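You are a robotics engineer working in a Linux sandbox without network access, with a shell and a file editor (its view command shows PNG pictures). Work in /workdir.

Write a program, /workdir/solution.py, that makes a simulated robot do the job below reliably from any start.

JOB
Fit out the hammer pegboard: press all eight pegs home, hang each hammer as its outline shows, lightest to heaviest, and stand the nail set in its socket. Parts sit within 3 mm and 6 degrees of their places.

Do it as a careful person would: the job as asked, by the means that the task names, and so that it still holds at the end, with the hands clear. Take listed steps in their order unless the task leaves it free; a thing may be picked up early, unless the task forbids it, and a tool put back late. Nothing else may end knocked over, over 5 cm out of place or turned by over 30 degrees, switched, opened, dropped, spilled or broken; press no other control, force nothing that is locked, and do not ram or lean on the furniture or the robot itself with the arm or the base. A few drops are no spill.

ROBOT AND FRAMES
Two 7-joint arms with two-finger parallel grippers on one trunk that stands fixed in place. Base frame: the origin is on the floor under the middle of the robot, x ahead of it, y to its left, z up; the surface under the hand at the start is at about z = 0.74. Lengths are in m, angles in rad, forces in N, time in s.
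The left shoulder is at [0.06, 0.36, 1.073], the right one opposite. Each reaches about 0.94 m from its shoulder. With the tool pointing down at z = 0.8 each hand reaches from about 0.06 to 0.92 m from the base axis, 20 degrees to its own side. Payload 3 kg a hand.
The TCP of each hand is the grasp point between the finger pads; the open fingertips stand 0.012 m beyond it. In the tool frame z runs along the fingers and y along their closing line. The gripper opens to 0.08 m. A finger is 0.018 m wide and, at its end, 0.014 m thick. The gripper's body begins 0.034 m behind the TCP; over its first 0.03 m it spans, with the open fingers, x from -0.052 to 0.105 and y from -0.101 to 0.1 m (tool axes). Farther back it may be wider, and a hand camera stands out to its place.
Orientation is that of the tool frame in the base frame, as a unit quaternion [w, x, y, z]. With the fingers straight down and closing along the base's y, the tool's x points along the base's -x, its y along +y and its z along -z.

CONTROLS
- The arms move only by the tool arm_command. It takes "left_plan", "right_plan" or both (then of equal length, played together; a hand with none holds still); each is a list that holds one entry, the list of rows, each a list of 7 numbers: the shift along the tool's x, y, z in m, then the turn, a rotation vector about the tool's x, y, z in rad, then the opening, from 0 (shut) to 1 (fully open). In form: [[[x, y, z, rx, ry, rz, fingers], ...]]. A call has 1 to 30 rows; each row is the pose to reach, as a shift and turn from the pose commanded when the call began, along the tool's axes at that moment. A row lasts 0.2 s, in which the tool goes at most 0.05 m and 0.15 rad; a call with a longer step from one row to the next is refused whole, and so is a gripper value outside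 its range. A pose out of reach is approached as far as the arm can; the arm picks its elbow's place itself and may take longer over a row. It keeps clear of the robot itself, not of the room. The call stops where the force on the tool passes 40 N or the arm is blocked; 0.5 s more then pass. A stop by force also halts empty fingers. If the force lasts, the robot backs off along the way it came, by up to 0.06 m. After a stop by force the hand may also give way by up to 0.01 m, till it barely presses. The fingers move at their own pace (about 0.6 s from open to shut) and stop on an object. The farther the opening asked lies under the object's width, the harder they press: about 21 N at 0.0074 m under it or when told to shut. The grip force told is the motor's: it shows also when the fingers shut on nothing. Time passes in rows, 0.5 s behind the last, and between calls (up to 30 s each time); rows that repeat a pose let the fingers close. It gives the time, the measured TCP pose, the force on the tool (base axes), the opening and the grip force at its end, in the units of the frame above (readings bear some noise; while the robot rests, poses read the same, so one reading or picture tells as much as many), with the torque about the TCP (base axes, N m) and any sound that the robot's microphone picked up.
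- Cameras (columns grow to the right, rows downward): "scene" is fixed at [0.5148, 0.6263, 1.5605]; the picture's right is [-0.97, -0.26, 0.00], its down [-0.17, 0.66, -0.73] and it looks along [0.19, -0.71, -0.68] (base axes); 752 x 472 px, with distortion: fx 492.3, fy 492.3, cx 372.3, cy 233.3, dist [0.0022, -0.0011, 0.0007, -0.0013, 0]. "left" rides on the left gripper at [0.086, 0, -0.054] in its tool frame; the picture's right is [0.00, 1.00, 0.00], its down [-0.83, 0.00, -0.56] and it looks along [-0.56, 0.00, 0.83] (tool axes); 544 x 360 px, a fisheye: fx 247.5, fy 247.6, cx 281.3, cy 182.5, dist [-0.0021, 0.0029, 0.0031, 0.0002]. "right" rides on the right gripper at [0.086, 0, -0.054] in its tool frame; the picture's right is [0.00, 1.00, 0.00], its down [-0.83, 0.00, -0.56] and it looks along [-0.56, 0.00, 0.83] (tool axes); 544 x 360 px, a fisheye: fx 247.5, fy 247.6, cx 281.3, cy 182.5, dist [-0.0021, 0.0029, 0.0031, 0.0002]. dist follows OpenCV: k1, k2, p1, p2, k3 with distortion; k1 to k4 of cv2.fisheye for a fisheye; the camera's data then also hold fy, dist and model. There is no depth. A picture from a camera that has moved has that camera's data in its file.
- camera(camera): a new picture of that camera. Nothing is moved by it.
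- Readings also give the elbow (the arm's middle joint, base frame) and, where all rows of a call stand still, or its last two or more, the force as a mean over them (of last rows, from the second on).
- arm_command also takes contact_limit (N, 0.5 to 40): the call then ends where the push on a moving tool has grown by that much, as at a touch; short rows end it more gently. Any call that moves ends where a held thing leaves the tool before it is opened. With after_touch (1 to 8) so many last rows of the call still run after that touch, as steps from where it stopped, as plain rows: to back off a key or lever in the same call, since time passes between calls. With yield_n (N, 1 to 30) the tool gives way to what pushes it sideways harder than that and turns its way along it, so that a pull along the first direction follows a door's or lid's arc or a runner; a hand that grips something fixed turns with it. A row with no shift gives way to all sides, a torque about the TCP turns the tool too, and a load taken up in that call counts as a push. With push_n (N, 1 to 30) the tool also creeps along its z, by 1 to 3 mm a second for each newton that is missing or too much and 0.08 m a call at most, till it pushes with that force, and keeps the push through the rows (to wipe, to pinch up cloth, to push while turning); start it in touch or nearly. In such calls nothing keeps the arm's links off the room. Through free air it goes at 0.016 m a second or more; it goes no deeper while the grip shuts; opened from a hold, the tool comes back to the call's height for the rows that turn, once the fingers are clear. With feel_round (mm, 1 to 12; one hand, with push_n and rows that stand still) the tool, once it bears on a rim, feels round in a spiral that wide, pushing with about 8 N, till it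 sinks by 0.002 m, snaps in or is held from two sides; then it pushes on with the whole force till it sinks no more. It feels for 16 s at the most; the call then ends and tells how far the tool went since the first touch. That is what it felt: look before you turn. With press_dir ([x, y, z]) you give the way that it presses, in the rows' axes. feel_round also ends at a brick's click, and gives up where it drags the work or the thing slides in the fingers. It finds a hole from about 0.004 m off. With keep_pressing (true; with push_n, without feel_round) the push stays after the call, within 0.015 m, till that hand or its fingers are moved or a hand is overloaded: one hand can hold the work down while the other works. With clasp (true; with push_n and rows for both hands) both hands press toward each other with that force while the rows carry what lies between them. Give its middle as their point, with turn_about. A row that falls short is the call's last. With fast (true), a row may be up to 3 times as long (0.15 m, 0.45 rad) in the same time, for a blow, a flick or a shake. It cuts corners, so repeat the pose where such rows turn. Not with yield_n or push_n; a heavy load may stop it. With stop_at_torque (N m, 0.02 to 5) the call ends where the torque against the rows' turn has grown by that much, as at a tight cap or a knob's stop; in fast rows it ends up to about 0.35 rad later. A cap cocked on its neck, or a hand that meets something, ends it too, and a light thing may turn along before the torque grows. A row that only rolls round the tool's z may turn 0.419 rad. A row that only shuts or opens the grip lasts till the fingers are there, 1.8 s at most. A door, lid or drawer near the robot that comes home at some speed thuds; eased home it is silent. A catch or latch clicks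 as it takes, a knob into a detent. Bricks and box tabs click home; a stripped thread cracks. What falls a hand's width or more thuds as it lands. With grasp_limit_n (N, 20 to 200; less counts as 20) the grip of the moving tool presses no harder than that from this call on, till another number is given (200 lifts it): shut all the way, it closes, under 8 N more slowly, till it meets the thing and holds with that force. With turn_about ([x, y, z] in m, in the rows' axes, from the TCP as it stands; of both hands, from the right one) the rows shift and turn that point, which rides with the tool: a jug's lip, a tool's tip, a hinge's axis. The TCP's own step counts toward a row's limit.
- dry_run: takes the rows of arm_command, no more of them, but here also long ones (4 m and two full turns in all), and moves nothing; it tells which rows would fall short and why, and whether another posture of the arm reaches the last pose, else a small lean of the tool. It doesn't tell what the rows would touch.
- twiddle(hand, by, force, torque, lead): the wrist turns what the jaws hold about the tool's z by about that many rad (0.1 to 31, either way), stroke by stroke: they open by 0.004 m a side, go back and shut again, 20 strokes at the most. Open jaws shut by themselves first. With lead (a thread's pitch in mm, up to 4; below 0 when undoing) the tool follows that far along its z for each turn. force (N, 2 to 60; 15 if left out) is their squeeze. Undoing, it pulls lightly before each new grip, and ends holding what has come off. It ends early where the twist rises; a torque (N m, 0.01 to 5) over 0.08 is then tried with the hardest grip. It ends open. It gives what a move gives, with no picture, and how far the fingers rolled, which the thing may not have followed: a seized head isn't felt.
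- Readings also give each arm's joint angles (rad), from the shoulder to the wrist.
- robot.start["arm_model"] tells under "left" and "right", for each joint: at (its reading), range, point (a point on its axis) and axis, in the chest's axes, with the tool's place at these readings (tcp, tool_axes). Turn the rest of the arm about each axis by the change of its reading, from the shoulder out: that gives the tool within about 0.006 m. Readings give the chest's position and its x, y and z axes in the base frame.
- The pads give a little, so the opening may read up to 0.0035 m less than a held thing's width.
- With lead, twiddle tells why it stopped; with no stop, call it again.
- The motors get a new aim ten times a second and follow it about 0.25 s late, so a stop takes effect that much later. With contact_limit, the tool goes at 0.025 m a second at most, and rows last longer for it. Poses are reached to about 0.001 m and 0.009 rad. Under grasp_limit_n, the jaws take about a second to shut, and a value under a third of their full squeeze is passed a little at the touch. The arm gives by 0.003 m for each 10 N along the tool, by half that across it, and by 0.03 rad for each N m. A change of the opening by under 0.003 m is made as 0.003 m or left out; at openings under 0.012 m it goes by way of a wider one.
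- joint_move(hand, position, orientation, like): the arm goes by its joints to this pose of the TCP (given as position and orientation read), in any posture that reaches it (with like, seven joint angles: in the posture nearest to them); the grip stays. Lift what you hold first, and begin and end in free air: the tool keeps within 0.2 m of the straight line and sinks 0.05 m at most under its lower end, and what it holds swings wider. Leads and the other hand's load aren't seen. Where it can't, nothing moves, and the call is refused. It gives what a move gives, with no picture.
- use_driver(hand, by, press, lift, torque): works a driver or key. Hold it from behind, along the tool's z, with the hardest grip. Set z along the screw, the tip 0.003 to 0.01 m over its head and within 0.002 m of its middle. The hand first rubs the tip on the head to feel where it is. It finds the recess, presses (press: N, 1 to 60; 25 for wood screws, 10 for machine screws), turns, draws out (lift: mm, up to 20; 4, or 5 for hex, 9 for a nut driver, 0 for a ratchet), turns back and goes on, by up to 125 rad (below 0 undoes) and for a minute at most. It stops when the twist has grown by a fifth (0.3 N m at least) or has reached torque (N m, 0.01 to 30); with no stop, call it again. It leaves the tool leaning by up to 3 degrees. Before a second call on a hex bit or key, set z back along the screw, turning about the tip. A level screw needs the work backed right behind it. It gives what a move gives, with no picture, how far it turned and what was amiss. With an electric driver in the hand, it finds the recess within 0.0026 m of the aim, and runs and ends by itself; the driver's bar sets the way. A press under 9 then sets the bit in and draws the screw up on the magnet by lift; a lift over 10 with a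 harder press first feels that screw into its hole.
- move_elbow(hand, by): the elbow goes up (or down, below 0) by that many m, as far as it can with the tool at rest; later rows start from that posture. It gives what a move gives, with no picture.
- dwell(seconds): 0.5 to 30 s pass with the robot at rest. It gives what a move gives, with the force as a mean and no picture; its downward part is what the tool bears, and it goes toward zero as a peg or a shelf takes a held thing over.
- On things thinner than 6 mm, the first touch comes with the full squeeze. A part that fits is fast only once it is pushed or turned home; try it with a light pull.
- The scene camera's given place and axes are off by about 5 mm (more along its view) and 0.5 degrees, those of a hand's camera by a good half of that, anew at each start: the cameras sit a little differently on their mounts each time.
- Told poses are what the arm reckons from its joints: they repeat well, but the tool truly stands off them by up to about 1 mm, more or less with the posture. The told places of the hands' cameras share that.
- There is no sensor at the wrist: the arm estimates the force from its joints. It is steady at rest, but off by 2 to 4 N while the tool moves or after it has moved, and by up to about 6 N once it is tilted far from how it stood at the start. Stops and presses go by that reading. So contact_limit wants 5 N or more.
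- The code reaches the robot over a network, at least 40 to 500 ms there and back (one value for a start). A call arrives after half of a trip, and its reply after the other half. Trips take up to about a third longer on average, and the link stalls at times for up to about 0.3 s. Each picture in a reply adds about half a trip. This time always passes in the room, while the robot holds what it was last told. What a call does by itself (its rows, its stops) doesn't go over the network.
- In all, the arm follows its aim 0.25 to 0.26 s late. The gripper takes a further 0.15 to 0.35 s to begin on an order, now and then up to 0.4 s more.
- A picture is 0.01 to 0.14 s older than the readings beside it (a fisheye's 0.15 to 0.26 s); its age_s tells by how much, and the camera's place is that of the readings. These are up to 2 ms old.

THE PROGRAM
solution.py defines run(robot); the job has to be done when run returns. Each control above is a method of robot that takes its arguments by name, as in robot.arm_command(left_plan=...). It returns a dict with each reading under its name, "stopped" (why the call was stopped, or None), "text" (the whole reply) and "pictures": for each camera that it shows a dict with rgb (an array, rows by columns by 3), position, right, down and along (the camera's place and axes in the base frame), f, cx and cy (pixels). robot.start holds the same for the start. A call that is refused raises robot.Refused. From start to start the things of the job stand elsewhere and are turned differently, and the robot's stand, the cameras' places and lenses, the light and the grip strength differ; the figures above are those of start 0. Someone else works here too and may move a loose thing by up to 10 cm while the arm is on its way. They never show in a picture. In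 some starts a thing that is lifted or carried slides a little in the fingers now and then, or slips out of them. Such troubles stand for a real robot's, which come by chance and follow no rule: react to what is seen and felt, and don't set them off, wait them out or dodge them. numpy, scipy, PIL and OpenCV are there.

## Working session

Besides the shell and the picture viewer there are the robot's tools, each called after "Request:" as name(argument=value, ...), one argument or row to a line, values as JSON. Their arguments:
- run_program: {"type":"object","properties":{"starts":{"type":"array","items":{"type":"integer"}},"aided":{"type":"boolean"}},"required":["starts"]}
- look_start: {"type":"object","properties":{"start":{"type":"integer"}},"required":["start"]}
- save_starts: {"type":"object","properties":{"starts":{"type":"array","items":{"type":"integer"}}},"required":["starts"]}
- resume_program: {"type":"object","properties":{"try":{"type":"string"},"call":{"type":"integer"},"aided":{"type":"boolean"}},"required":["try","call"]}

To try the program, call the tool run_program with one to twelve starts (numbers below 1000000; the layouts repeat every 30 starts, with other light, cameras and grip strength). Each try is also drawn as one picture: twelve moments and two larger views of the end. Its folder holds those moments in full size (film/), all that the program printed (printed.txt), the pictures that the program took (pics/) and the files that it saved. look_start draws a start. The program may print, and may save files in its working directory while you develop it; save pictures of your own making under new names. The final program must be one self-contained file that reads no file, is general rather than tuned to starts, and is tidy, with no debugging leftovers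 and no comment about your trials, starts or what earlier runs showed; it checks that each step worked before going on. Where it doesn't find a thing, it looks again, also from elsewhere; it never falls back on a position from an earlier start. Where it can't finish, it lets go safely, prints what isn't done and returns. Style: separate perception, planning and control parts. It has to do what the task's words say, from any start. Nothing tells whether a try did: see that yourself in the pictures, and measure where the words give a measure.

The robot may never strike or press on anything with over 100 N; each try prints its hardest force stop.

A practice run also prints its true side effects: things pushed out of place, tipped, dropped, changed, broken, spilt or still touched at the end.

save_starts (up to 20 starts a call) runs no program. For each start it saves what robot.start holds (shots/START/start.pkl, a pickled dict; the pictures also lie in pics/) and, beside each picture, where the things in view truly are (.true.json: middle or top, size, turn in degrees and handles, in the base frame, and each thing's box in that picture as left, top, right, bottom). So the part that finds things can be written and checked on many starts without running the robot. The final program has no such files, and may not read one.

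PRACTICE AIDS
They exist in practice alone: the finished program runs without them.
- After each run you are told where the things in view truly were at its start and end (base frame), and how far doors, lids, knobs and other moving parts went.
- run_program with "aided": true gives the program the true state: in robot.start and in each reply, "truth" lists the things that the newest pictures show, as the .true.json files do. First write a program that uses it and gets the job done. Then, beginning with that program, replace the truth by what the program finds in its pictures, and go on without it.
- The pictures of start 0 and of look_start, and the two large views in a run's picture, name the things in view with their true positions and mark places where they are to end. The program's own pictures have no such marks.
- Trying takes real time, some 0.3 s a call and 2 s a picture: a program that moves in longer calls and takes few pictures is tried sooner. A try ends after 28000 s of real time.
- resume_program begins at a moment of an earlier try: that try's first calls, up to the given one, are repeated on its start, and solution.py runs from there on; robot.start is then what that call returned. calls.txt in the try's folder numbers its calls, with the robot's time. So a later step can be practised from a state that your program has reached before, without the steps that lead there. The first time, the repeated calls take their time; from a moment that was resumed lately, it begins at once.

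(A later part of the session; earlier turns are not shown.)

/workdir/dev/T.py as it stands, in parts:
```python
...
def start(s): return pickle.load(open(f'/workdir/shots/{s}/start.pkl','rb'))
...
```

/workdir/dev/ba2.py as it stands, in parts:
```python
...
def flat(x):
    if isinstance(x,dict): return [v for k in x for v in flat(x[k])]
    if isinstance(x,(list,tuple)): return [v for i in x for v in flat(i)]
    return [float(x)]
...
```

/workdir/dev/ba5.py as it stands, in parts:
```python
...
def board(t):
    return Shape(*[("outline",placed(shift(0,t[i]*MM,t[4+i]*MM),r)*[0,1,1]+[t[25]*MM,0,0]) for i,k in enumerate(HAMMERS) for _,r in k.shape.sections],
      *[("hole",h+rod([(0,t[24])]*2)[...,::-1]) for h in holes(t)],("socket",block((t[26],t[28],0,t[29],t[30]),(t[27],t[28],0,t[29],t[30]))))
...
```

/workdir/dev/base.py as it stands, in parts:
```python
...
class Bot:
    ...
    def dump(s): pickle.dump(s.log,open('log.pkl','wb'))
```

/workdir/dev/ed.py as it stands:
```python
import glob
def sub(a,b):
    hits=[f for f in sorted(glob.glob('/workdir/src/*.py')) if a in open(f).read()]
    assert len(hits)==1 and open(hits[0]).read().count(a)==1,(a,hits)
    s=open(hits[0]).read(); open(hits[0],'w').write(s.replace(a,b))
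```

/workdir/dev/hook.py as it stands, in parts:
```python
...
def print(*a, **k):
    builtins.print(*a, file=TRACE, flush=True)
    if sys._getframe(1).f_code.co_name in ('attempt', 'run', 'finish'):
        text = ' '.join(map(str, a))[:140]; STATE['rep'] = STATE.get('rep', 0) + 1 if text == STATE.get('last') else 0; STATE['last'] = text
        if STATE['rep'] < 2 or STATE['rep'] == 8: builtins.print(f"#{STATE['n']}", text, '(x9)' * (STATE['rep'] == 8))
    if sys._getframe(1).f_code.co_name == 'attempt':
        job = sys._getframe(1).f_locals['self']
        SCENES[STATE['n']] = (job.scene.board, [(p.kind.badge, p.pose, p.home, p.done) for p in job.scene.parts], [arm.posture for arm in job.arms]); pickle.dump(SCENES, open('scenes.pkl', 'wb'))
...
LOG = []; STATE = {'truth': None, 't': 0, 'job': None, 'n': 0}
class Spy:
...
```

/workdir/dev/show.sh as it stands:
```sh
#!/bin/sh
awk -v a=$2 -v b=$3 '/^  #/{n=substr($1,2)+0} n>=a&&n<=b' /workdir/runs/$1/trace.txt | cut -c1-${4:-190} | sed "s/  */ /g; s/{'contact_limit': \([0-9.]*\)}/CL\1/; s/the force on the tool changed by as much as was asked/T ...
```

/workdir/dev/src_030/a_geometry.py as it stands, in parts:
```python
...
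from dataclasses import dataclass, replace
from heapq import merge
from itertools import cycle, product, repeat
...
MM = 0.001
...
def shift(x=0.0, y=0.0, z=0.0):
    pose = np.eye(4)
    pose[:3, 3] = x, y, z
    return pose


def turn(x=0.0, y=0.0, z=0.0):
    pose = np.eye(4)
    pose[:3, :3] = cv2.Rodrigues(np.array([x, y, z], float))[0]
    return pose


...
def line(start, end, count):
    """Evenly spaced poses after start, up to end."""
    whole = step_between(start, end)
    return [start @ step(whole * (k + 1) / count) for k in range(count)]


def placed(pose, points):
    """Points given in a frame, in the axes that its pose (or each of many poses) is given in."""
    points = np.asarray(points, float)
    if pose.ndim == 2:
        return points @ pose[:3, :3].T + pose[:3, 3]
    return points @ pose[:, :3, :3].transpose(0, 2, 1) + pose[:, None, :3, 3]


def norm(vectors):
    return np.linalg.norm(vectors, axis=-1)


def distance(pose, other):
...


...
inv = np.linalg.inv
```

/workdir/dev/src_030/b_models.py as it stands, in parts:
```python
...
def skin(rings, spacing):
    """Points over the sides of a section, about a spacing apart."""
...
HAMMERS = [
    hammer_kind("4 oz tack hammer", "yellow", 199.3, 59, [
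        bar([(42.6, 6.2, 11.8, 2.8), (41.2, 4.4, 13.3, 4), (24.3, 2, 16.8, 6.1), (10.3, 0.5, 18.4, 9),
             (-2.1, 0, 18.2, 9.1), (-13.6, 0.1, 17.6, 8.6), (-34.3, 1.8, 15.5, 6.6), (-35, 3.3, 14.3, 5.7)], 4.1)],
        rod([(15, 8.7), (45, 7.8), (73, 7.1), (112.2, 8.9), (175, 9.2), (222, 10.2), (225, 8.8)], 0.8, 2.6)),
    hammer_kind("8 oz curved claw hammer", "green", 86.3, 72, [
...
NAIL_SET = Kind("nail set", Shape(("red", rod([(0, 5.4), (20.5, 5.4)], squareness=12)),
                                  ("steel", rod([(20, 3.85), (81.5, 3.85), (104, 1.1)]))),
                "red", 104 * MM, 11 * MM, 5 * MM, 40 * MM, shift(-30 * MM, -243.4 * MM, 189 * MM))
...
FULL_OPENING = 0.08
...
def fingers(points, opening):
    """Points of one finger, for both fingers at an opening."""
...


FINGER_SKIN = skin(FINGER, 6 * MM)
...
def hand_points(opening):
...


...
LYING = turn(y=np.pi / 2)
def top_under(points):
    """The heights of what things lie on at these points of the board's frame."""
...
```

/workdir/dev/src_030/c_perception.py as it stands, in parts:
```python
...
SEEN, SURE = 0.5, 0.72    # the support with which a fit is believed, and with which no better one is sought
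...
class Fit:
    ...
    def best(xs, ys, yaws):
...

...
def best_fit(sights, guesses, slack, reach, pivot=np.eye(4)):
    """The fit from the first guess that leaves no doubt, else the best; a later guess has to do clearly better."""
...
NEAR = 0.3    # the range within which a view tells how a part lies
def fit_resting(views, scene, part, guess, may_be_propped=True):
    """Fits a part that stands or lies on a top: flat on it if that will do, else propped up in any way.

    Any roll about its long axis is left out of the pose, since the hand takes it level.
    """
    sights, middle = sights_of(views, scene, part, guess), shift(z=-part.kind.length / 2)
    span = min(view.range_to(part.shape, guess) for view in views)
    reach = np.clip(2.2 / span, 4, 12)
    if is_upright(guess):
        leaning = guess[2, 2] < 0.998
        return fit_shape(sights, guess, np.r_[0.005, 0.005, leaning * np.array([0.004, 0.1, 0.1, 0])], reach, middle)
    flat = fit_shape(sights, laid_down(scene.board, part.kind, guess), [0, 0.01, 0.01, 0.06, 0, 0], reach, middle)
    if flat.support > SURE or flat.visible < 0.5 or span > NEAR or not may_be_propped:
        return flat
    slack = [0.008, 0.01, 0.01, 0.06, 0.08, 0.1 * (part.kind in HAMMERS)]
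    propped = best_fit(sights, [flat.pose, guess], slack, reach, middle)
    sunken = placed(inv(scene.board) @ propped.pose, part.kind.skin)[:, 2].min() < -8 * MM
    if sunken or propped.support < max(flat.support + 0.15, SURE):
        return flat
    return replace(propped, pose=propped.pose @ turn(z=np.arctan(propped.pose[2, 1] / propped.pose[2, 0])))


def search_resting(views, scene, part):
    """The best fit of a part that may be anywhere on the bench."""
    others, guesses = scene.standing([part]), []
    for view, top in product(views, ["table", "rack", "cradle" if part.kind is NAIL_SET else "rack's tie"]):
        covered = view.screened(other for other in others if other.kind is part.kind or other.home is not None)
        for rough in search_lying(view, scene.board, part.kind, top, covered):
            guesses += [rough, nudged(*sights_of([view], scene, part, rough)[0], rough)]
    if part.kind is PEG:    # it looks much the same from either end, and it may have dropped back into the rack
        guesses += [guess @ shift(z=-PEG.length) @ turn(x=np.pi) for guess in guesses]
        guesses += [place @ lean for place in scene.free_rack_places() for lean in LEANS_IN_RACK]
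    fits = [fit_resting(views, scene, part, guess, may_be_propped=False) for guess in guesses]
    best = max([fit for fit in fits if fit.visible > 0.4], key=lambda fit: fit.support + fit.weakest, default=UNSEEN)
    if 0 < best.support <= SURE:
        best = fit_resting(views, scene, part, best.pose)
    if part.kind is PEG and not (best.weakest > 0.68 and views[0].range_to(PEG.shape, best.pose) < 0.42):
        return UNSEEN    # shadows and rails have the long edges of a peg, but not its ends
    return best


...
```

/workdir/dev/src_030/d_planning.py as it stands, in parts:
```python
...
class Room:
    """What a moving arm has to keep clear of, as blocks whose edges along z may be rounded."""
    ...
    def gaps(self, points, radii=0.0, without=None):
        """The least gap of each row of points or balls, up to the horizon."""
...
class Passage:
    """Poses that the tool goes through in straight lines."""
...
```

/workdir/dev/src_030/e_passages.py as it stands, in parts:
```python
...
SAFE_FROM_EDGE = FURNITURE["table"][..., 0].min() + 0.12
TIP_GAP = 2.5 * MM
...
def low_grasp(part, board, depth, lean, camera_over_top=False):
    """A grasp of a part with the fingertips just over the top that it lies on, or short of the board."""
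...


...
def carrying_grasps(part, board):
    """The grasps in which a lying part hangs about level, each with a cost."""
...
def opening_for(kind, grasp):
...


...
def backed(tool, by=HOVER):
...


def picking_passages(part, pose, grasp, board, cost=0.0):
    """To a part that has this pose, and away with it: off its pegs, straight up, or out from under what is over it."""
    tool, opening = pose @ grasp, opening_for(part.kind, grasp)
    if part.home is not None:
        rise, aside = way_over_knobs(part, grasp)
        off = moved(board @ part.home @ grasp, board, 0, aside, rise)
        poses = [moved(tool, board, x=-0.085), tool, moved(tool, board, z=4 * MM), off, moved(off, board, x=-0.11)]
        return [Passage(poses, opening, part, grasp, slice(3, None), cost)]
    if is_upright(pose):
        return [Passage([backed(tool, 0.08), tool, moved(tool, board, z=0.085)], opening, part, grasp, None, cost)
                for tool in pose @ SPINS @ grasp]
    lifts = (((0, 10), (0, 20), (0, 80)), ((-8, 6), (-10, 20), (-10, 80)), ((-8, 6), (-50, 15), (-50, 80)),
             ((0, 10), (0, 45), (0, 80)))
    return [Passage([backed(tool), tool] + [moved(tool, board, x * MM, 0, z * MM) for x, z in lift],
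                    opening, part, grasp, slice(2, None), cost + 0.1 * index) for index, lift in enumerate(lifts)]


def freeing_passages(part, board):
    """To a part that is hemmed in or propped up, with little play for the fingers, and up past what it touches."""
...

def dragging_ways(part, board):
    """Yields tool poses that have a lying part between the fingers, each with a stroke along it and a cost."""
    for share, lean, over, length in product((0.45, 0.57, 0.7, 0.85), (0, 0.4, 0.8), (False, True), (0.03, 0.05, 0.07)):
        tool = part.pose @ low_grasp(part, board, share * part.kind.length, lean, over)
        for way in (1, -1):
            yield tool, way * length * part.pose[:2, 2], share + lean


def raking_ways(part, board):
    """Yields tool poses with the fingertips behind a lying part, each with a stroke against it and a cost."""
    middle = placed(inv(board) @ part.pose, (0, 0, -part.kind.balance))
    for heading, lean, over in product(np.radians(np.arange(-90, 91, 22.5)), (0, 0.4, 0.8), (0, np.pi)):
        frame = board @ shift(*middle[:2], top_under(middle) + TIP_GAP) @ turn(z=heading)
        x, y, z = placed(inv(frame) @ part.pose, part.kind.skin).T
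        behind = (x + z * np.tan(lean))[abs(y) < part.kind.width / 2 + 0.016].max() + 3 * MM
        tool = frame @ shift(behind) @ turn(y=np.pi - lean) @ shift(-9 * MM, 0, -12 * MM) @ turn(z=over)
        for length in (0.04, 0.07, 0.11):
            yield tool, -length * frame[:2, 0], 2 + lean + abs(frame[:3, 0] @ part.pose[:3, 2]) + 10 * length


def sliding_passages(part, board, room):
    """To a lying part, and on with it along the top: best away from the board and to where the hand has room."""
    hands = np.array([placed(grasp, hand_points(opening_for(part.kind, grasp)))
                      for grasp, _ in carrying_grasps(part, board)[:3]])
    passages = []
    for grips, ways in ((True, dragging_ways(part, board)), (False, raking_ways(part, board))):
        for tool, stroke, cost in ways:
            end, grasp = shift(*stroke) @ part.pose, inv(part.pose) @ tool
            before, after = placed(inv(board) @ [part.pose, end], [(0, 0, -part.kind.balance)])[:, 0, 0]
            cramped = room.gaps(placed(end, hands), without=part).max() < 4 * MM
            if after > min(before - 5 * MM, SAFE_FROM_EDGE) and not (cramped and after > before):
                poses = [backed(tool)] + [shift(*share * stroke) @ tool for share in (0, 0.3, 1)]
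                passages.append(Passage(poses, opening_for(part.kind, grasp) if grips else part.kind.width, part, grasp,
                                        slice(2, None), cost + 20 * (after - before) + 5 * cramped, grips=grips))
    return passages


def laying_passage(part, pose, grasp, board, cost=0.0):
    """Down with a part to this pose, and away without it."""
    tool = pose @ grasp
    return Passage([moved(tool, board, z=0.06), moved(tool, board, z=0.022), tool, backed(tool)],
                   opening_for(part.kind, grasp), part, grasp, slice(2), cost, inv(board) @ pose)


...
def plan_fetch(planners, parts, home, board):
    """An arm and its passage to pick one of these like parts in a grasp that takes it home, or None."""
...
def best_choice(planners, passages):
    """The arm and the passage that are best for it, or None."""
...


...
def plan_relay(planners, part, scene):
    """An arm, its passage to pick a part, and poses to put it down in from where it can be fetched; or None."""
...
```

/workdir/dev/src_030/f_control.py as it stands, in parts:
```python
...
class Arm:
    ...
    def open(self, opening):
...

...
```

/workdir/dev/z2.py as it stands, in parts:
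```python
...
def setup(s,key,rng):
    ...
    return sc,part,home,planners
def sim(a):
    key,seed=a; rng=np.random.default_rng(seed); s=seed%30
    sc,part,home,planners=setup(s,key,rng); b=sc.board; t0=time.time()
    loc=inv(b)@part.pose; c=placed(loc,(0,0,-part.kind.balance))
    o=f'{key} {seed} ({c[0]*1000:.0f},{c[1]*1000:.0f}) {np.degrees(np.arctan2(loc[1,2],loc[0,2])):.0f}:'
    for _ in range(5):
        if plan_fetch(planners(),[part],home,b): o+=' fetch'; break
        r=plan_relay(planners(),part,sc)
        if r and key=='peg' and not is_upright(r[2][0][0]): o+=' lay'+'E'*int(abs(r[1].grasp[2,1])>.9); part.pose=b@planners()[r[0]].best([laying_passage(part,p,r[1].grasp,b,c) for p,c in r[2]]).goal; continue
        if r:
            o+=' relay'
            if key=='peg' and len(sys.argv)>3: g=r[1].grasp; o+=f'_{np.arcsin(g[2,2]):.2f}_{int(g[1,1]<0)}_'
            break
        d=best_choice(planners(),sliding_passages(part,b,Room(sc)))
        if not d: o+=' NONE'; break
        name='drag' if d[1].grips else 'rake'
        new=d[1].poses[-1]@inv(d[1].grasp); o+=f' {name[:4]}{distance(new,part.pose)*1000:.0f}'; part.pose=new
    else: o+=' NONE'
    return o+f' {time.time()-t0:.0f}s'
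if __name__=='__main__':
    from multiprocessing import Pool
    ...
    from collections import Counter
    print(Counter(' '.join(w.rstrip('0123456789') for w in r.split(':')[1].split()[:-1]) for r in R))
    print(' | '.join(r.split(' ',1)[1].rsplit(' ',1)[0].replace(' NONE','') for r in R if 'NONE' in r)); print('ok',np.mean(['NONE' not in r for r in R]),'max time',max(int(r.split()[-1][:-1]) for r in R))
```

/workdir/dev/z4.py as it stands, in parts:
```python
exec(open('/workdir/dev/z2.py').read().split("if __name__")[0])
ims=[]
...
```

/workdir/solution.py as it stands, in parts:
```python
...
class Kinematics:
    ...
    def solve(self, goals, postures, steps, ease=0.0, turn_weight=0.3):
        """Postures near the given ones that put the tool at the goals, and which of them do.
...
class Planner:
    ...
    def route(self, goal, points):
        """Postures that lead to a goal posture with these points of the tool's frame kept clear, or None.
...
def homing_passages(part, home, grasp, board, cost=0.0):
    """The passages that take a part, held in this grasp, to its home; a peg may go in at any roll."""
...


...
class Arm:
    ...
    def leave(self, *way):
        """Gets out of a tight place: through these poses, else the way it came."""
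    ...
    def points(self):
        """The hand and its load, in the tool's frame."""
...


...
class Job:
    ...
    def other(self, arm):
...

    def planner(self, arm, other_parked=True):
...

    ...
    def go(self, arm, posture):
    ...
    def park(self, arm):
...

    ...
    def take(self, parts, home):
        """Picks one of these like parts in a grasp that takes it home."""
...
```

```bash
cd /workdir; export OMP_NUM_THREADS=1; python3 - <<'EOF'
exec(open('/workdir/dev/ed.py').read())
sub('''    if flat.support > SURE or flat.visible < 0.5 or span > NEAR or not may_be_propped:
        return flat
    slack = [0.008, 0.01, 0.01, 0.06, 0.08, 0.1 * (part.kind in HAMMERS)]
    propped = best_fit(sights, [flat.pose, guess], slack, reach, middle)
    sunken = placed(inv(scene.board) @ propped.pose, part.kind.skin)[:, 2].min() < -8 * MM
    if sunken or propped.support < max(flat.support + 0.15, SURE):
        return flat
    return replace(propped, pose=propped.pose @ turn(z=np.arctan(propped.pose[2, 1] / propped.pose[2, 0])))
''','''    if flat.support > 0.9 or flat.visible < 0.5 or span > NEAR or not may_be_propped:
        return flat
    propped = best_fit(sights, [guess, flat.pose], [0.015, 0.01, 0.01, 0.06, 0.25, 0.3], reach, middle)
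    pose, lowest = propped.pose, placed(inv(scene.board) @ propped.pose, part.kind.skin)[:, 2].min()
    if lowest < -8 * MM or propped.support < max(flat.support + 0.1, SURE):
        return flat
    if lowest < 6 * MM:    # one end is on the table, which tells its distance better than a view does
        ray = (pose @ middle - views[0].pose)[:3, 3]
        pose = shift(*-lowest * ray / ray[2]) @ pose
    return replace(propped, pose=pose @ turn(z=np.arctan(pose[2, 1] / pose[2, 0])))
''')
sub('''    if 0 < best.support <= SURE:
''','''    if best.support:
''')
EOF
cat > dev/c5.py <<'EOF'
# offline: physically resting poses of the nail set about the cradle or the board; which plan exists?
exec(open('/workdir/dev/z2.py').read().split('def sim(a)')[0])
def height(P):
    x,y=P[...,0]*1000,P[...,1]*1000; h=np.zeros(x.shape); ins=(abs(y+370)<11)&(x>-214)&(x<-158)
    blk=ins&((x>-170)|(x<-202)); h[ins]=5; h[blk]=np.where(abs(y+370)<4.5,11.5,17.5)[blk]; return h/1000
def rest(b,x,y,a):
    k=NAIL_SET; flat=shift(x,y)@turn(z=a)@LYING@shift(z=k.balance); pts=placed(flat,k.skin); s=k.skin[:,2]+k.balance
    need=height(pts)-pts[:,2]; best=None
    for sl in np.linspace(-0.5,0.5,201):
        z=(need-sl*s).max()
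        if best is None or z<best[0]: best=z,sl
    return b@shift(x,y,best[0])@turn(z=a)@LYING@turn(y=-np.arctan(best[1]))@shift(z=k.balance)
def sim(a):
    mode,seed=a; rng=np.random.default_rng(seed); s=seed%30
    sc,part,home,planners=setup(s,'nail',rng); b=sc.board; t0=time.time(); part.pose=None; room=Room(sc)
    while True:
        if mode=='cradle': pose=rest(b,rng.uniform(-0.24,-0.13),rng.uniform(-0.41,-0.33),rng.uniform(-np.pi,np.pi) if seed%2 else rng.normal(0,0.4))
        else: pose=rest(b,rng.uniform(-0.09,-0.005),rng.uniform(-0.36,-0.12),rng.uniform(-np.pi,np.pi))
        l=placed(inv(b)@pose,part.kind.skin)
        if abs(pose[2,2])<0.35 and (mode=='cradle' or room.gaps(placed(pose,part.kind.skin)[None])[0]>0): break
    part.pose=pose; loc=inv(b)@pose; c=placed(loc,(0,0,-part.kind.balance))
    o=f'{mode} {seed} ({c[0]*1000:.0f},{c[1]*1000:.0f},{c[2]*1000:.0f}) {np.degrees(np.arctan2(loc[1,2],loc[0,2])):.0f}/{np.degrees(np.arcsin(loc[2,2])):.0f}:'
    for _ in range(5):
        if plan_fetch(planners(),[part],home,b): o+=' fetch'; break
        if plan_relay(planners(),part,sc): o+=' relay'; break
        slides=sliding_passages(part,b,Room(sc)); d=best_choice(planners(),slides)
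        if not d:
            if best_choice(planners(),freeing_passages(part,b)): o+=' free'; break
            d=best_choice(planners(),[replace(x,carried=None) for x in slides if x.grips]); o+=' blind'*bool(d)
        if not d: o+=' NONE'; break
        new=d[1].poses[-1]@inv(d[1].grasp); o+=f' {"drag" if d[1].grips else "rake"}{distance(new,part.pose)*1000:.0f}'
        if not d[1].grips:   # an off-centre push mostly turns it
            new=pushed(part,d[1])
        l=inv(b)@new@shift(z=-part.kind.balance); part.pose=rest(b,l[0,3],l[1,3],np.arctan2(l[1,2],l[0,2]))
    else: o+=' NONE'
    return o+f' {time.time()-t0:.0f}s'
def pushed(part,p):
    k=part.kind; pose=part.pose; tips=np.vstack(fingers(FINGER_SKIN,p.opening)); path=line(p.poses[1],p.poses[-1],120); way=(p.poses[-1]-p.poses[1])[:3,3]; way/=norm(way)
    for T in path:
        for _ in range(4):
            q=placed(inv(pose)@T,tips); hit=(np.hypot(q[:,0],q[:,1])<np.where(q[:,2]>-0.02,0.0065,0.005))&(q[:,2]<0)&(q[:,2]>-k.length)
            if not hit.any(): break
            s=q[hit,2]+k.balance; s=0 if s.min()<0<s.max() else s[np.argmin(abs(s))]
            n=np.cross([0,0,1],pose[:3,2]); n*=np.sign(n@way); f=0.0005/(1+s*s/0.028**2); c=placed(pose,(0,0,-k.balance))
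            pose=shift(*c+f*n)@turn(z=f*np.cross(s*pose[:3,2],n)[2]/0.028**2)@shift(*-c)@pose
    return pose
if __name__=='__main__':
    from multiprocessing import Pool
    with Pool(2) as P: R=P.map(sim,[(sys.argv[1],k) for k in range(int(sys.argv[2]))],1)
    from collections import Counter
    print(Counter(' '.join(w.rstrip('0123456789') for w in r.split(':')[1].split()[:-1]) for r in R))
    print(' | '.join(r.split(' ',1)[1].rsplit(' ',1)[0].replace(' NONE','') for r in R if 'NONE' in r)); print('ok',np.mean(['NONE' not in r for r in R]),'max time',max(int(r.split()[-1][:-1]) for r in R))
EOF
time python3 dev/c5.py cradle 60; time python3 dev/c5.py board 50
```

```text
Counter({'fetch': 28, 'free': 13, 'drag fetch': 7, 'drag free': 6, 'NONE': 3, 'relay': 2, 'drag relay': 1})
19 (-181,-385,17) 150/14: | 43 (-194,-374,21) 164/2: | 59 (-193,-353,18) -141/14:
ok 0.95 max time 13
Counter({'NONE': 23, 'drag fetch': 8, 'rake fetch': 8, 'relay': 5, 'drag relay': 3, 'rake rake fetch': 1, 'fetch': 1, 'drag drag fetch': 1})
0 (-21,-359,5) 129/1: | 3 (-28,-333,5) -39/1: | 6 (-86,-156,5) -177/1: | 9 (-49,-344,5) -178/1: | 10 (-54,-130,5) 117/1: | 11 (-47,-201,5) -81/1: | 13 (-90,-142,5) 175/1: | 14 (-27,-345,5) 53/1: | 17 (-68,-215,5) -150/1: | 18 (-63,-183,5) 147/1: | 19 (-44,-285,5) 150/1: | 21 (-73,-199,5) 177/1: | 24 (-10,-353,5) 109/1: | 25 (-23,-331,5) -99/1: | 27 (-73,-290,5) 160/1: | 28 (-62,-164,5) 114/1: | 30 (-56,-218,5) -90/1: | 34 (-13,-197,5) 94/1: | 43 (-14,-293,5) -80/1: | 44 (-29,-355,5) 107/1: | 45 (-39,-262,5) 62/1: | 46 (-81,-266,5) -63/1: | 47 (-64,-189,5) 145/1:
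ok 0.54 max time 17
real	1m57.759s
user	3m48.002s
sys	0m1.280s

real	3m44.983s
user	7m9.516s
sys	0m2.816s
```

```bash
cd /workdir; export OMP_NUM_THREADS=1; python3 - <<'EOF'
exec(open('/workdir/dev/ed.py').read())
s=open('src/e_passages.py').read()
a=s.index('def dragging_ways'); b=s.index('def laying_passage')
new='''def dragging_ways(part, board):
    """Yields tool poses that have a lying part between the fingers, each with an opening, a direction and a cost."""
    kind, along = part.kind, part.pose[:2, 2]
    spots = list(product((0.45, 0.57, 0.7, 0.85), (0, 0.4, 0.8)))
    directions = [along, -along]
    if kind not in HAMMERS:
        spots += product((0.1, 0.3), (0, -0.4, -0.8))
        directions.append(-board[:2, 0])
    for (share, lean), over in product(spots, (False, True)):
        grasp = low_grasp(part, board, share * kind.length, lean, over)
        for direction in directions:
            yield part.pose @ grasp, opening_for(kind, grasp), direction, share + abs(lean)


def raking_ways(part, board):
    """Yields the same with the fingertips behind the part: both of them, or one where the palm has no room."""
    kind = part.kind
    middle = placed(inv(board) @ part.pose, (0, 0, -kind.balance))
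    leans = [(0, 0), (0.3, 0), (0.55, 0), (0, np.pi), (0.4, np.pi), (0.8, np.pi), (0.92, np.pi)]
    hands = [(kind.width, 0), (FULL_OPENING, 47 * MM), (FULL_OPENING, -47 * MM)]
    for heading, (opening, finger), aside in product(np.radians(np.arange(-90, 91, 22.5)), hands, (0, 1, -1, 2, -2)):
        frame = board @ shift(*middle[:2], top_under(middle) + TIP_GAP) @ turn(z=heading) @ shift(y=0.02 * aside + finger)
        x, y, z = placed(inv(frame) @ part.pose, kind.skin).T
        off_finger = abs(abs(y) - opening / 2 - 7 * MM)
        cost = 2 + abs(frame[:3, 0] @ part.pose[:3, 2]) + 0.7 * abs(aside) + 20 * abs(finger)
        for lean, roll in leans if off_finger.min() < 3 * MM else ():
            behind = (x + z * np.tan(lean))[off_finger < 12 * MM].max() + 3 * MM
            tool = frame @ shift(behind) @ turn(y=np.pi - lean) @ shift(-9 * MM, 0, -12 * MM) @ turn(z=roll)
            yield tool, opening, -frame[:2, 0], cost + lean


def sliding_passages(part, board, room):
    """To a lying part, and on with it along the top: best away from the board and to where the hand has room."""
    hands = np.array([placed(grasp, hand_points(opening_for(part.kind, grasp)))
                      for grasp, _ in carrying_grasps(part, board)[:3]])

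    @cache
    def stroke_cost(*stroke):
        end = shift(*stroke) @ part.pose
        before, after = placed(inv(board) @ [part.pose, end], [(0, 0, -part.kind.balance)])[:, 0, 0]
        cramped = room.gaps(placed(end, hands), without=part).max() < 4 * MM
        useless = after < min(before - 5 * MM, SAFE_FROM_EDGE) or cramped and after > before
        return np.inf if useless else 20 * (after - before) + 5 * cramped

    passages = []
    for grips, ways in ((True, dragging_ways(part, board)), (False, raking_ways(part, board))):
        for tool, opening, direction, cost in ways:
            if room.gaps(placed(tool[None], hand_points(opening)), without=part) < MM:
                continue
            for length in (0.03, 0.05, 0.07) if grips else (0.04, 0.07, 0.11):
                poses = [backed(tool)] + [shift(*share * length * direction) @ tool for share in (0, 0.3, 1)]
                total = cost + stroke_cost(*length * direction) + 10 * length * (not grips)
                passages.append(Passage(poses, opening, part, inv(part.pose) @ tool, slice(2, None), total, grips=grips))
    return sorted([passage for passage in passages if passage.cost < np.inf], key=lambda passage: passage.cost)[:300]


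'''
open('src/e_passages.py','w').write(s[:a]+new+s[b:])
sub('from heapq import merge','from functools import cache\nfrom heapq import merge')
sub('((0, 10), (0, 45), (0, 80)))','((0, 20), (0, 45), (0, 80)))')
EOF
python3 --version; time python3 dev/c5.py board 50
```

```text
Python 3.13.15
Counter({'drag fetch': 16, 'rake fetch': 15, 'relay': 5, 'rake drag fetch': 5, 'rake rake drag fetch': 2, 'drag relay': 2, 'NONE': 2, 'fetch': 1, 'rake rake fetch': 1, 'rake rake rake rake rake NONE': 1})
34 (-13,-197,5) 94/1: | 38 (-48,-255,5) -6/1: rake110 rake110 rake110 rake110 rake110 | 43 (-14,-293,5) -80/1:
ok 0.94 max time 39
real	5m21.057s
user	10m23.377s
sys	0m4.380s
```

```bash
cd /workdir; export OMP_NUM_THREADS=1; cat > dev/x_nail.py <<'EOF'

# ---------------- experiment: open the fingers on purpose with the nail set in them, several times ----------------
def run(robot):
    STATE['truth'] = robot.start.get('truth'); spy = Spy(robot)
    rng = np.random.default_rng(int(abs(robot.start['left_position'][0]) * 1e4) + SEED)
    notes = []; paths = {}
    for name in ('slide', 'lay'):
        def mk(f, name):
            def g(self, arm, *a, **k):
                notes.append(name if name == 'lay' else 'drag' if a[0].grips else 'rake'); print('DO', notes[-1]); return f(self, arm, *a, **k)
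            return g
        setattr(Job, name, mk(getattr(Job, name), name))
    job = Job(spy); part = job.nail_set
    def fetch_and_drop():
        job.take([part], part.kind.home); arm = job.carrier
        if arm not in paths:
            passage = job.planner(arm).best(homing_passages(part, part.kind.home, arm.grasp, job.scene.board))
            stops = job.planner(arm, other_parked=False).route(passage.posture, arm.points())
            low = arm.kinematics.solve((shift(z=-0.06) @ arm.pose)[None], arm.posture[None], 10)[0]
            paths[arm] = np.vstack([low, arm.posture, stops])
        path = paths[arm]; at = rng.uniform(0, len(path) - 1) if rng.random() < 0.7 else rng.uniform(0, 1.5); k = int(at)
        job.park(job.other(arm)); goal = path[k] + (at - k) * (path[k + 1] - path[k])
        job.go(arm, goal); arm.leave(arm.kinematics.pose(goal))
        where = (inv(job.scene.board) @ arm.pose @ inv(arm.grasp))[:3, 3]
        builtins.print(' '.join(notes), f"| #{STATE['n']} drop at", (where * 1000).round()); notes.clear(); print('DROP')
        arm.open(0.03); spy.dwell(seconds=2); arm.trail = []
    _stand = Job.stand
    steps = Job.open_steps
    def open_steps(self):
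        out = steps(self)
        if not paths and out: out = out[:-1] + [('nail set', lambda _: None if notes[-1:] == ['x'] else fetch_and_drop(), None)] * N + out[-1:]
        return out
    Job.open_steps = open_steps
    _attempt = Job.attempt
    def attempt(self, title, action, *a):
        if STATE.get('stop') and title == 'nail set': return False
        ok = _attempt(self, title, action, *a)
        if not ok and title == 'nail set': STATE['stop'] = True
        return ok
    Job.attempt = attempt
    try: job.run()
    except Exception: traceback.print_exc(file=sys.stdout)
    builtins.print(' '.join(notes))
    pickle.dump((robot.start, LOG), open('log.pkl', 'wb'))
    print('calls', STATE['n'], 't', STATE['t'], 'cpu', time.process_time())
SEED, N = 1, 8
EOF
cat src/[a-z]_*.py dev/hook.py dev/x_nail.py > solution.py; python3 -m py_compile solution.py
```

```text
(no output)
```

Request:
run_program(
  starts=[24,25,26,27,28,29],
  aided=true,
)

```text
start 24: the program ran to its end; ended at 888 s after 459 calls; force stops 0; side effects: none; picture: runs/031_start24/film.png
truly, at the start (base frame, m): yellow tack hammer middle [0.707, -0.161, 0.748], turned -95.0 degrees; green curved claw hammer middle [0.723, -0.278, 0.751], turned -91.0 degrees; black straight claw hammer middle [0.755, 0.263, 0.752], turned -99.0 degrees; white cross peen hammer middle [0.711, 0.089, 0.753], turned -90.0 degrees; nail set middle [0.734, -0.384, 0.756], turned -90.0 degrees; hammer peg middle [0.672, 0.009, 0.782], turned -90.0 degrees; hammer peg middle [0.672, -0.039, 0.782], turned -90.0 degrees; hammer peg middle [0.714, 0.009, 0.782], turned -90.0 degrees; hammer peg middle [0.714, -0.039, 0.782], turned -90.0 degrees; hammer peg middle [0.756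, 0.009, 0.782], turned -90.0 degrees; hammer peg middle [0.756, -0.039, 0.782], turned -90.0 degrees; hammer peg middle [0.798, 0.009, 0.782], turned -90.0 degrees; hammer peg middle [0.798, -0.039, 0.782], turned -90.0 degrees
truly, at the end (base frame, m): yellow tack hammer middle [0.905, 0.19, 0.917], turned -90.0 degrees; green curved claw hammer middle [0.903, 0.071, 0.905], turned -90.0 degrees; black straight claw hammer middle [0.903, -0.071, 0.9], turned -89.0 degrees; white cross peen hammer middle [0.901, -0.195, 0.909], turned -88.0 degrees; nail set middle [0.891, -0.048, 0.757], turned 33.0 degrees; hammer peg middle [0.898, 0.164, 1.008], turned 89.0 degrees; hammer peg middle [0.898, 0.206, 1.008], turned -90.0 degrees; hammer peg middle [0.898, 0.095, 1.006], turned 90.0 degrees; hammer peg middle [0.898, 0.048, 1.001], turned 90.0 degrees; hammer peg middle [0.898, -0.093, 1.007], turned 92.0 degrees; hammer peg middle [0.898, -0.044, 1.0], turned 90.0 degrees; hammer peg middle [0.898, -0.215, 0.991], turned 5.0 degrees; hammer peg middle [0.898, -0.169, 0.991], turned -85.0 degrees
lay lay lay | #427 drop at [-116. -279.  213.]
#436 nail set: no grasp takes it home 
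#436 nail set: no grasp takes it home 
#436 nail set: no grasp takes it home (x9)
#459 Not done: nail set. 

#459 calls 459 t 887.6 cpu 118.076742083

start 25: the program ran to its end; ended at 1469 s after 728 calls; force stops 0; side effects: none; picture: runs/031_start25/film.png
truly, at the start (base frame, m): yellow tack hammer middle [0.685, -0.232, 0.748], turned -92.0 degrees; green curved claw hammer middle [0.71, -0.35, 0.751], turned -92.0 degrees; black straight claw hammer middle [0.705, 0.21, 0.752], turned -85.0 degrees; white cross peen hammer middle [0.713, 0.054, 0.753], turned -81.0 degrees; nail set middle [0.684, -0.434, 0.756], turned -90.0 degrees; hammer peg middle [0.622, -0.041, 0.782], turned -90.0 degrees; hammer peg middle [0.622, -0.089, 0.782], turned -90.0 degrees; hammer peg middle [0.664, -0.041, 0.782], turned -90.0 degrees; hammer peg middle [0.664, -0.089, 0.782], turned -90.0 degrees; hammer peg middle [0.706, -0.041, 0.782], turned -90.0 degrees; hammer peg middle [0.706, -0.089, 0.782], turned -90.0 degrees; hammer peg middle [0.748, -0.041, 0.782], turned -90.0 degrees; hammer peg middle [0.748, -0.089, 0.782], turned -90.0 degrees
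truly, at the end (base frame, m): yellow tack hammer middle [0.856, 0.138, 0.917], turned -90.0 degrees; green curved claw hammer middle [0.854, 0.022, 0.905], turned -90.0 degrees; black straight claw hammer middle [0.853, -0.121, 0.901], turned -90.0 degrees; white cross peen hammer middle [0.851, -0.244, 0.909], turned -90.0 degrees; nail set middle [0.839, -0.309, 0.877], turned 90.0 degrees; hammer peg middle [0.848, 0.156, 1.008], turned 90.0 degrees; hammer peg middle [0.848, 0.114, 1.008], turned 49.0 degrees; hammer peg middle [0.848, 0.045, 1.006], turned 90.0 degrees; hammer peg middle [0.848, -0.001, 1.001], turned 89.0 degrees; hammer peg middle [0.848, -0.094, 1.001], turned 88.0 degrees; hammer peg middle [0.848, -0.142, 1.007], turned 91.0 degrees; hammer peg middle [0.848, -0.265, 0.991], turned -88.0 degrees; hammer peg middle [0.848, -0.219, 0.991], turned -90.0 degrees
lay lay | #402 drop at [-134. -369.   47.]
 | #432 drop at [-137. -290.  231.]
#453 nail set: things lie otherwise than they did 
#471 nail set: it slipped out of the fingers 
lay rake drag | #522 drop at [-134. -370.   88.]
 | #550 drop at [-134. -369.   33.]
#568 nail set: things lie otherwise than they did 
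 | #579 drop at [-134. -370.   97.]
 | #596 drop at [-133. -370.   75.]
 | #613 drop at [-134. -370.   89.]
lay | #667 drop at [-105. -251.  246.]
#728 Done: the pegs, the hammers and the nail set are home. 

#728 calls 728 t 1468.5 cpu 125.410875467

start 26: the program ran to its end; ended at 1696 s after 855 calls; force stops 0; side effects: none; picture: runs/031_start26/film.png
truly, at the start (base frame, m): yellow tack hammer middle [0.688, -0.207, 0.748], turned -97.0 degrees; green curved claw hammer middle [0.693, -0.335, 0.751], turned -90.0 degrees; black straight claw hammer middle [0.72, 0.23, 0.752], turned -94.0 degrees; white cross peen hammer middle [0.743, 0.059, 0.753], turned -98.0 degrees; nail set middle [0.684, -0.434, 0.756], turned -90.0 degrees; hammer peg middle [0.622, -0.041, 0.782], turned -90.0 degrees; hammer peg middle [0.622, -0.089, 0.782], turned -90.0 degrees; hammer peg middle [0.664, -0.041, 0.782], turned -90.0 degrees; hammer peg middle [0.664, -0.089, 0.782], turned -90.0 degrees; hammer peg middle [0.706, -0.041, 0.782], turned -90.0 degrees; hammer peg middle [0.706, -0.089, 0.782], turned -90.0 degrees; hammer peg middle [0.748, -0.041, 0.782], turned -90.0 degrees; hammer peg middle [0.748, -0.089, 0.782], turned -90.0 degrees
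truly, at the end (base frame, m): yellow tack hammer middle [0.855, 0.139, 0.917], turned -90.0 degrees; green curved claw hammer middle [0.853, 0.021, 0.905], turned -91.0 degrees; black straight claw hammer middle [0.852, -0.121, 0.9], turned -90.0 degrees; white cross peen hammer middle [0.85, -0.244, 0.909], turned -89.0 degrees; nail set middle [0.841, -0.309, 0.877], turned -180.0 degrees; hammer peg middle [0.848, 0.156, 1.008], turned 90.0 degrees; hammer peg middle [0.848, 0.114, 1.008], turned 94.0 degrees; hammer peg middle [0.848, 0.045, 1.006], turned 90.0 degrees; hammer peg middle [0.848, -0.001, 1.001], turned 89.0 degrees; hammer peg middle [0.848, -0.093, 1.0], turned 86.0 degrees; hammer peg middle [0.848, -0.142, 1.007], turned 91.0 degrees; hammer peg middle [0.848, -0.265, 0.991], turned 21.0 degrees; hammer peg middle [0.848, -0.219, 0.991], turned -90.0 degrees
lay lay drag | #426 drop at [-145. -357.  104.]
rake drag | #480 drop at [-134. -370.   32.]
 | #508 drop at [-133. -370.   76.]
#552 nail set: it slipped out of the fingers 
 | #570 drop at [-133. -370.   44.]
#609 nail set: it slipped out of the fingers 
#610 nail set: the right arm was stopped on its way (stopped (right hand): the held thing left the tool; the commanded pose is now the measured o 
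rake | #657 drop at [-101. -252.  249.]
#677 nail set: things lie otherwise than they did 
#699 nail set: things lie otherwise than they did 
rake rake rake rake lay | #749 drop at [-135. -370.   92.]
 | #769 drop at [-133. -370.   58.]
 | #787 drop at [-174. -318.  178.]
#855 Done: the pegs, the hammers and the nail set are home. 
rake
#855 calls 855 t 1696.2 cpu 168.494547729

start 27: the program ran to its end; ended at 887 s after 460 calls; force stops 0; side effects: none; picture: runs/031_start27/film.png
truly, at the start (base frame, m): yellow tack hammer middle [0.663, -0.15, 0.748], turned -110.0 degrees; green curved claw hammer middle [0.687, -0.305, 0.751], turned -90.0 degrees; black straight claw hammer middle [0.72, 0.269, 0.752], turned -94.0 degrees; white cross peen hammer middle [0.658, 0.116, 0.753], turned -80.0 degrees; nail set middle [0.684, -0.384, 0.756], turned -90.0 degrees; hammer peg middle [0.622, 0.009, 0.782], turned -90.0 degrees; hammer peg middle [0.622, -0.039, 0.782], turned -90.0 degrees; hammer peg middle [0.664, 0.009, 0.782], turned -90.0 degrees; hammer peg middle [0.664, -0.039, 0.782], turned -90.0 degrees; hammer peg middle [0.706, 0.009, 0.782], turned -90.0 degrees; hammer peg middle [0.706, -0.039, 0.782], turned -90.0 degrees; hammer peg middle [0.748, 0.009, 0.782], turned -90.0 degrees; hammer peg middle [0.748, -0.039, 0.782], turned -90.0 degrees
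truly, at the end (base frame, m): yellow tack hammer middle [0.856, 0.189, 0.917], turned -90.0 degrees; green curved claw hammer middle [0.855, 0.071, 0.904], turned -90.0 degrees; black straight claw hammer middle [0.853, -0.071, 0.901], turned -90.0 degrees; white cross peen hammer middle [0.851, -0.195, 0.909], turned -90.0 degrees; nail set middle [0.759, -0.462, 0.745], turned -85.0 degrees; hammer peg middle [0.848, 0.164, 1.008], turned 90.0 degrees; hammer peg middle [0.848, 0.206, 1.008], turned -90.0 degrees; hammer peg middle [0.848, 0.095, 1.005], turned 90.0 degrees; hammer peg middle [0.848, 0.048, 1.001], turned 89.0 degrees; hammer peg middle [0.848, -0.044, 1.0], turned 89.0 degrees; hammer peg middle [0.848, -0.093, 1.007], turned 15.0 degrees; hammer peg middle [0.848, -0.215, 0.991], turned -88.0 degrees; hammer peg middle [0.848, -0.169, 0.991], turned -90.0 degrees
 | #368 drop at [-134. -340.  112.]
#383 nail set: no grasp takes it home 
#402 nail set: no grasp takes it home 
#430 nail set: no grasp takes it home (x9)
#460 Not done: nail set. 
rake
#460 calls 460 t 887.3 cpu 135.165518997

start 28: the program ran to its end; ended at 1191 s after 584 calls; force stops 0; side effects: none; picture: runs/031_start28/film.png
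truly, at the start (base frame, m): yellow tack hammer middle [0.686, -0.143, 0.748], turned -86.0 degrees; green curved claw hammer middle [0.72, -0.261, 0.751], turned -91.0 degrees; black straight claw hammer middle [0.689, 0.275, 0.752], turned -89.0 degrees; white cross peen hammer middle [0.723, 0.122, 0.753], turned -100.0 degrees; nail set middle [0.684, -0.384, 0.756], turned -90.0 degrees; hammer peg middle [0.622, 0.009, 0.782], turned -90.0 degrees; hammer peg middle [0.622, -0.039, 0.782], turned -90.0 degrees; hammer peg middle [0.664, 0.009, 0.782], turned -90.0 degrees; hammer peg middle [0.664, -0.039, 0.782], turned -90.0 degrees; hammer peg middle [0.706, 0.009, 0.782], turned -90.0 degrees; hammer peg middle [0.706, -0.039, 0.782], turned -90.0 degrees; hammer peg middle [0.748, 0.009, 0.782], turned -90.0 degrees; hammer peg middle [0.748, -0.039, 0.782], turned -90.0 degrees
truly, at the end (base frame, m): yellow tack hammer middle [0.856, 0.189, 0.917], turned -90.0 degrees; green curved claw hammer middle [0.854, 0.071, 0.905], turned -90.0 degrees; black straight claw hammer middle [0.853, -0.071, 0.901], turned -90.0 degrees; white cross peen hammer middle [0.851, -0.194, 0.909], turned -89.0 degrees; nail set middle [0.644, -0.455, 0.745], turned -146.0 degrees; hammer peg middle [0.848, 0.164, 1.008], turned 90.0 degrees; hammer peg middle [0.848, 0.206, 1.008], turned -90.0 degrees; hammer peg middle [0.848, 0.095, 1.006], turned 90.0 degrees; hammer peg middle [0.848, 0.049, 1.001], turned 89.0 degrees; hammer peg middle [0.848, -0.044, 1.001], turned 90.0 degrees; hammer peg middle [0.848, -0.093, 1.007], turned -89.0 degrees; hammer peg middle [0.848, -0.215, 0.991], turned -88.0 degrees; hammer peg middle [0.848, -0.169, 0.991], turned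 -90.0 degrees
#390 nail set: things lie otherwise than they did 
drag lay | #401 drop at [-138. -370.   51.]
#418 nail set: things lie otherwise than they did 
rake | #447 drop at [-134. -370.   50.]
rake | #479 drop at [-138. -369.   89.]
#524 nail set: no grasp takes it home 
#527 nail set: no grasp takes it home 
#553 nail set: things lie otherwise than they did 
#558 nail set: no grasp takes it home 
#584 Not done: nail set. 
drag rake
#584 calls 584 t 1190.5 cpu 224.377067683

start 29: the program ran to its end; ended at 1618 s after 793 calls; force stops 0; side effects: none; picture: runs/031_start29/film.png
truly, at the start (base frame, m): yellow tack hammer middle [0.692, -0.161, 0.748], turned -81.0 degrees; green curved claw hammer middle [0.657, -0.299, 0.751], turned -90.0 degrees; black straight claw hammer middle [0.685, 0.259, 0.752], turned -91.0 degrees; white cross peen hammer middle [0.703, 0.107, 0.753], turned -96.0 degrees; nail set middle [0.684, -0.384, 0.756], turned -90.0 degrees; hammer peg middle [0.622, 0.009, 0.782], turned -90.0 degrees; hammer peg middle [0.622, -0.039, 0.782], turned -90.0 degrees; hammer peg middle [0.664, 0.009, 0.782], turned -90.0 degrees; hammer peg middle [0.664, -0.039, 0.782], turned -90.0 degrees; hammer peg middle [0.706, 0.009, 0.782], turned -90.0 degrees; hammer peg middle [0.706, -0.039, 0.782], turned -90.0 degrees; hammer peg middle [0.748, 0.009, 0.782], turned -90.0 degrees; hammer peg middle [0.748, -0.039, 0.782], turned -90.0 degrees
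truly, at the end (base frame, m): yellow tack hammer middle [0.855, 0.19, 0.917], turned -90.0 degrees; green curved claw hammer middle [0.854, 0.071, 0.905], turned -90.0 degrees; black straight claw hammer middle [0.852, -0.071, 0.901], turned -90.0 degrees; white cross peen hammer middle [0.85, -0.195, 0.909], turned -90.0 degrees; nail set middle [0.839, -0.26, 0.877], turned 90.0 degrees; hammer peg middle [0.848, 0.164, 1.008], turned 90.0 degrees; hammer peg middle [0.848, 0.206, 1.008], turned -90.0 degrees; hammer peg middle [0.848, 0.095, 1.006], turned 90.0 degrees; hammer peg middle [0.848, 0.048, 1.001], turned 90.0 degrees; hammer peg middle [0.848, -0.044, 1.001], turned 89.0 degrees; hammer peg middle [0.848, -0.093, 1.007], turned 9.0 degrees; hammer peg middle [0.848, -0.215, 0.991], turned -88.0 degrees; hammer peg middle [0.848, -0.169, 0.991], turned -90.0 degrees
lay | #388 drop at [-127. -313.  171.]
#405 nail set: things lie otherwise than they did 
drag drag | #435 drop at [-134. -370.   63.]
 | #452 drop at [-134. -370.   53.]
#471 nail set: things lie otherwise than they did 
drag drag | #495 drop at [-135. -370.   88.]
#517 nail set: it slipped out of the fingers 
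#543 nail set: it slipped out of the fingers 
#558 nail set: things lie otherwise than they did 
rake | #569 drop at [-134. -370.   71.]
#599 nail set: it slipped out of the fingers 
rake rake | #632 drop at [ -97. -251.  241.]
rake | #674 drop at [-135. -371.   88.]
#684 nail set: things lie otherwise than they did 
#691 nail set: it slipped out of the fingers 
lay | #742 drop at [-120. -306.  184.]
#793 Done: the pegs, the hammers and the nail set are home. 

#793 calls 793 t 1618.2 cpu 195.17690386
```

```bash
cd /workdir; dev/show.sh 031_start29 505 545 170 | grep -v joint; echo ....; dev/show.sh 031_start26 540 553 170; echo ...; dev/show.sh 031_start26 598 612 170
```

```text
 #507 t=1038 arm_c r [ 750.6 -395.9 824.8] F[2.1, 0.3, -0.6] o35.4 
seen ['re 0.91/1.00']
update red [ 3.7 -2.4 -0.2 1.2 5.3 0. ] err [-0.9 0.8 2.1] truth [ 683. -385. 756.] yaw 90.0 tilt 90
gap 2.6
 #512 t=1045 arm_c r [ 720.1 -384.4 793.4] F[0.6, -0.2, -0.3] o35.4 CL15 
 #513 t=1049 arm_c r [ 722.7 -384.9 758.7] F[-0.4, 0.4, -0.3] o35.4 CL9.0 
 #514 t=1051 arm_c r [ 722.7 -384.9 758.6] F[-0.5, 0.5, -0.2] o14.1 
 #515 t=1052 arm_c r [ 724.3 -383.9 768.6] F[-1.6, -0.7, -0.7] o10.2 
 #516 t=1054 arm_c r [ 725.3 -384.4 777.6] F[0.8, -0.2, 0.5] o9.9 
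 #517 t=1055 arm_c r [ 726.9 -384.3 805.8] F[0.4, 0.1, -1.2] o0.0 the held thing left the tool 
nail set: it slipped out of the fingers
 #518 t=1057 arm_c r [ 730.6 -384.7 838.4] F[0.7, 0.0, -0.6] o0.0 
search_resting red s=0.00 v=0.00 w=0.00 (0.1s)
seen 
update red LOST 
 #530 t=1081 arm_c r [ 762.9 -315. 892.2] F[0.1, 0.5, 0.4] o0.0 
search_resting red s=0.91 v=0.94 w=0.90 err [-1.5 0.1 0. ] truth [ 688. -385. 756.] yaw -89.0 tilt 90 (0.8s)
seen 
update red FOUND err [-1.5 0.1 0. ] truth [ 688. -385. 756.] yaw -89.0 tilt 90
plan_fetch right red cost 0.55 (0.3s)
 #533 t=1085 arm_c r [ 762.8 -314.9 892.1] F[0.1, 0.3, 0.3] o35.0 
 #534 t=1087 arm_c r [ 744.3 -315.5 909.2] F[0.6, 1.0, 0.1] o35.0 
seen ['re 0.90/1.00']
update red [ 0. -0.6 0.4 0.1 0. 0. ] err [-1.1 -0.4 0. ] truth [ 688. -385. 756.] yaw -89.0 tilt 90
gap 7.1
 #538 t=1092 arm_c r [ 722.9 -385.1 793.1] F[-0.4, 1.8, -0.7] o35.0 CL15 
 #539 t=1097 arm_c r [ 727.5 -385.3 758.4] F[-1.6, 0.6, 1.4] o35.0 CL9.0 
 #540 t=1099 arm_c r [ 727.5 -385.3 758.3] F[-1.6, 0.6, 1.4] o10.4 
 #541 t=1100 arm_c r [ 728.1 -385.2 769.3] F[-1.6, -0.4, -0.9] o10.4 
 #542 t=1101 arm_c r [ 727.8 -385. 778.5] F[0.0, -2.1, -1.1] o10.4 
 #543 t=1102 arm_c r [ 727.5 -385.7 805.7] F[-0.6, -1.2, -0.2] o0.0 the held thing left the tool 
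nail set: it slipped out of the fingers
 #544 t=1104 arm_c r [ 727.6 -385.2 838.1] F[-0.4, -1.1, 0.5] o0.0 
....
 #541 t=1084 arm_c r [ 586.2 -215. 875.2] F[1.3, 0.9, 0.6] o35.7 
 #542 t=1085 joint r [ 615.2 -354.9 847.8] F[1.0, 0.1, 1.1] o35.7 
 #543 t=1087 joint r [ 639.3 -472.8 825.2] F[0.2, 1.2, -0.1] o35.7 
seen ['re 0.93/1.00']
update red [ 0. -0.3 1.4 2. -0. -0. ] err [-0.3 1.1 0. ] truth [ 644. -445. 745.] yaw -97.0 tilt 89
gap 5.5
 #546 t=1090 arm_c r [ 639.8 -479.3 790.5] F[0.9, 1.3, 0.6] o35.7 CL15 
 #547 t=1095 arm_c r [ 639.2 -484.2 756. ] F[1.6, -0.4, 1.9] o35.7 CL9.0 
 #548 t=1097 arm_c r [ 639.2 -484.1 755. ] F[0.9, -0.9, 0.5] o10.2 
 #549 t=1098 arm_c r [ 639. -484.9 765.5] F[2.1, 1.3, 0.8] o10.2 
 #550 t=1099 arm_c r [ 638.8 -484.6 775.3] F[2.8, -1.8, -1.0] o10.2 
 #551 t=1102 arm_c r [ 638.7 -484.3 835.5] F[1.6, -1.1, 0.0] o10.2 
 #552 t=1104 joint r [ 654. -459.9 859.3] F[1.6, 0.2, 1.3] o0.0 the held thing left the tool 
nail set: it slipped out of the fingers
 #553 t=1105 joint r [ 647.5 -512.6 916.6] F[-0.6, 1.1, 1.3] o0.0 
...
 #598 t=1186 arm_c r [ 635.2 -425. 908.3] F[0.0, 0.2, 0.6] o35.3 
 #599 t=1187 joint r [ 721. -434. 827.6] F[-0.4, 0.4, 1.1] o35.3 
seen ['re 0.87/1.00']
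update red [ 0. -0.2 2.3 0.1 0. 0. ] err [-0.8 0.5 0. ] truth [ 693. -435. 756.] yaw 90.0 tilt 90
gap 7.1
 #602 t=1191 arm_c r [ 727.8 -434.3 792.6] F[-0.7, 0.8, 0.0] o35.3 CL15 
 #603 t=1195 arm_c r [ 733.4 -434.2 758.6] F[0.5, 1.0, 1.4] o35.3 CL9.0 
 #604 t=1198 arm_c r [ 733.3 -434.2 758.7] F[0.4, 0.8, 1.5] o10.5 
 #605 t=1199 arm_c r [ 732.9 -434.2 768.3] F[1.6, 0.7, -0.6] o10.5 
 #606 t=1200 arm_c r [ 733.4 -434.3 778.6] F[-0.4, 1.1, -1.4] o10.5 
 #607 t=1202 arm_c r [ 733.1 -434.4 838.8] F[0.0, 1.9, 1.7] o10.5 
 #608 t=1204 joint r [ 726.3 -412. 875.3] F[-0.2, 1.4, -0.3] o10.5 
 #609 t=1206 joint r [ 719.4 -389.5 912.2] F[2.7, -2.0, -0.7] o1.2 
nail set: it slipped out of the fingers
 #610 t=1206 joint r [ 719.2 -389.5 912.1] F[2.6, -2.0, -0.4] o0.0 dq 0.46 the held thing left the tool ['heard: thud, thud']
nail set: the right arm was stopped on its way (stopped (right hand): the held thing left the tool; the commanded pose is now the measured one)
 #611 t=1209 joint r [ 534.8 -444.5 1056. ] F[2.0, -1.3, 0.3] o0.0 
 #612 t=1211 joint r [ 350.4 -500. 1199.8] F[2.7, 0.2, 2.0] o0.0 
```

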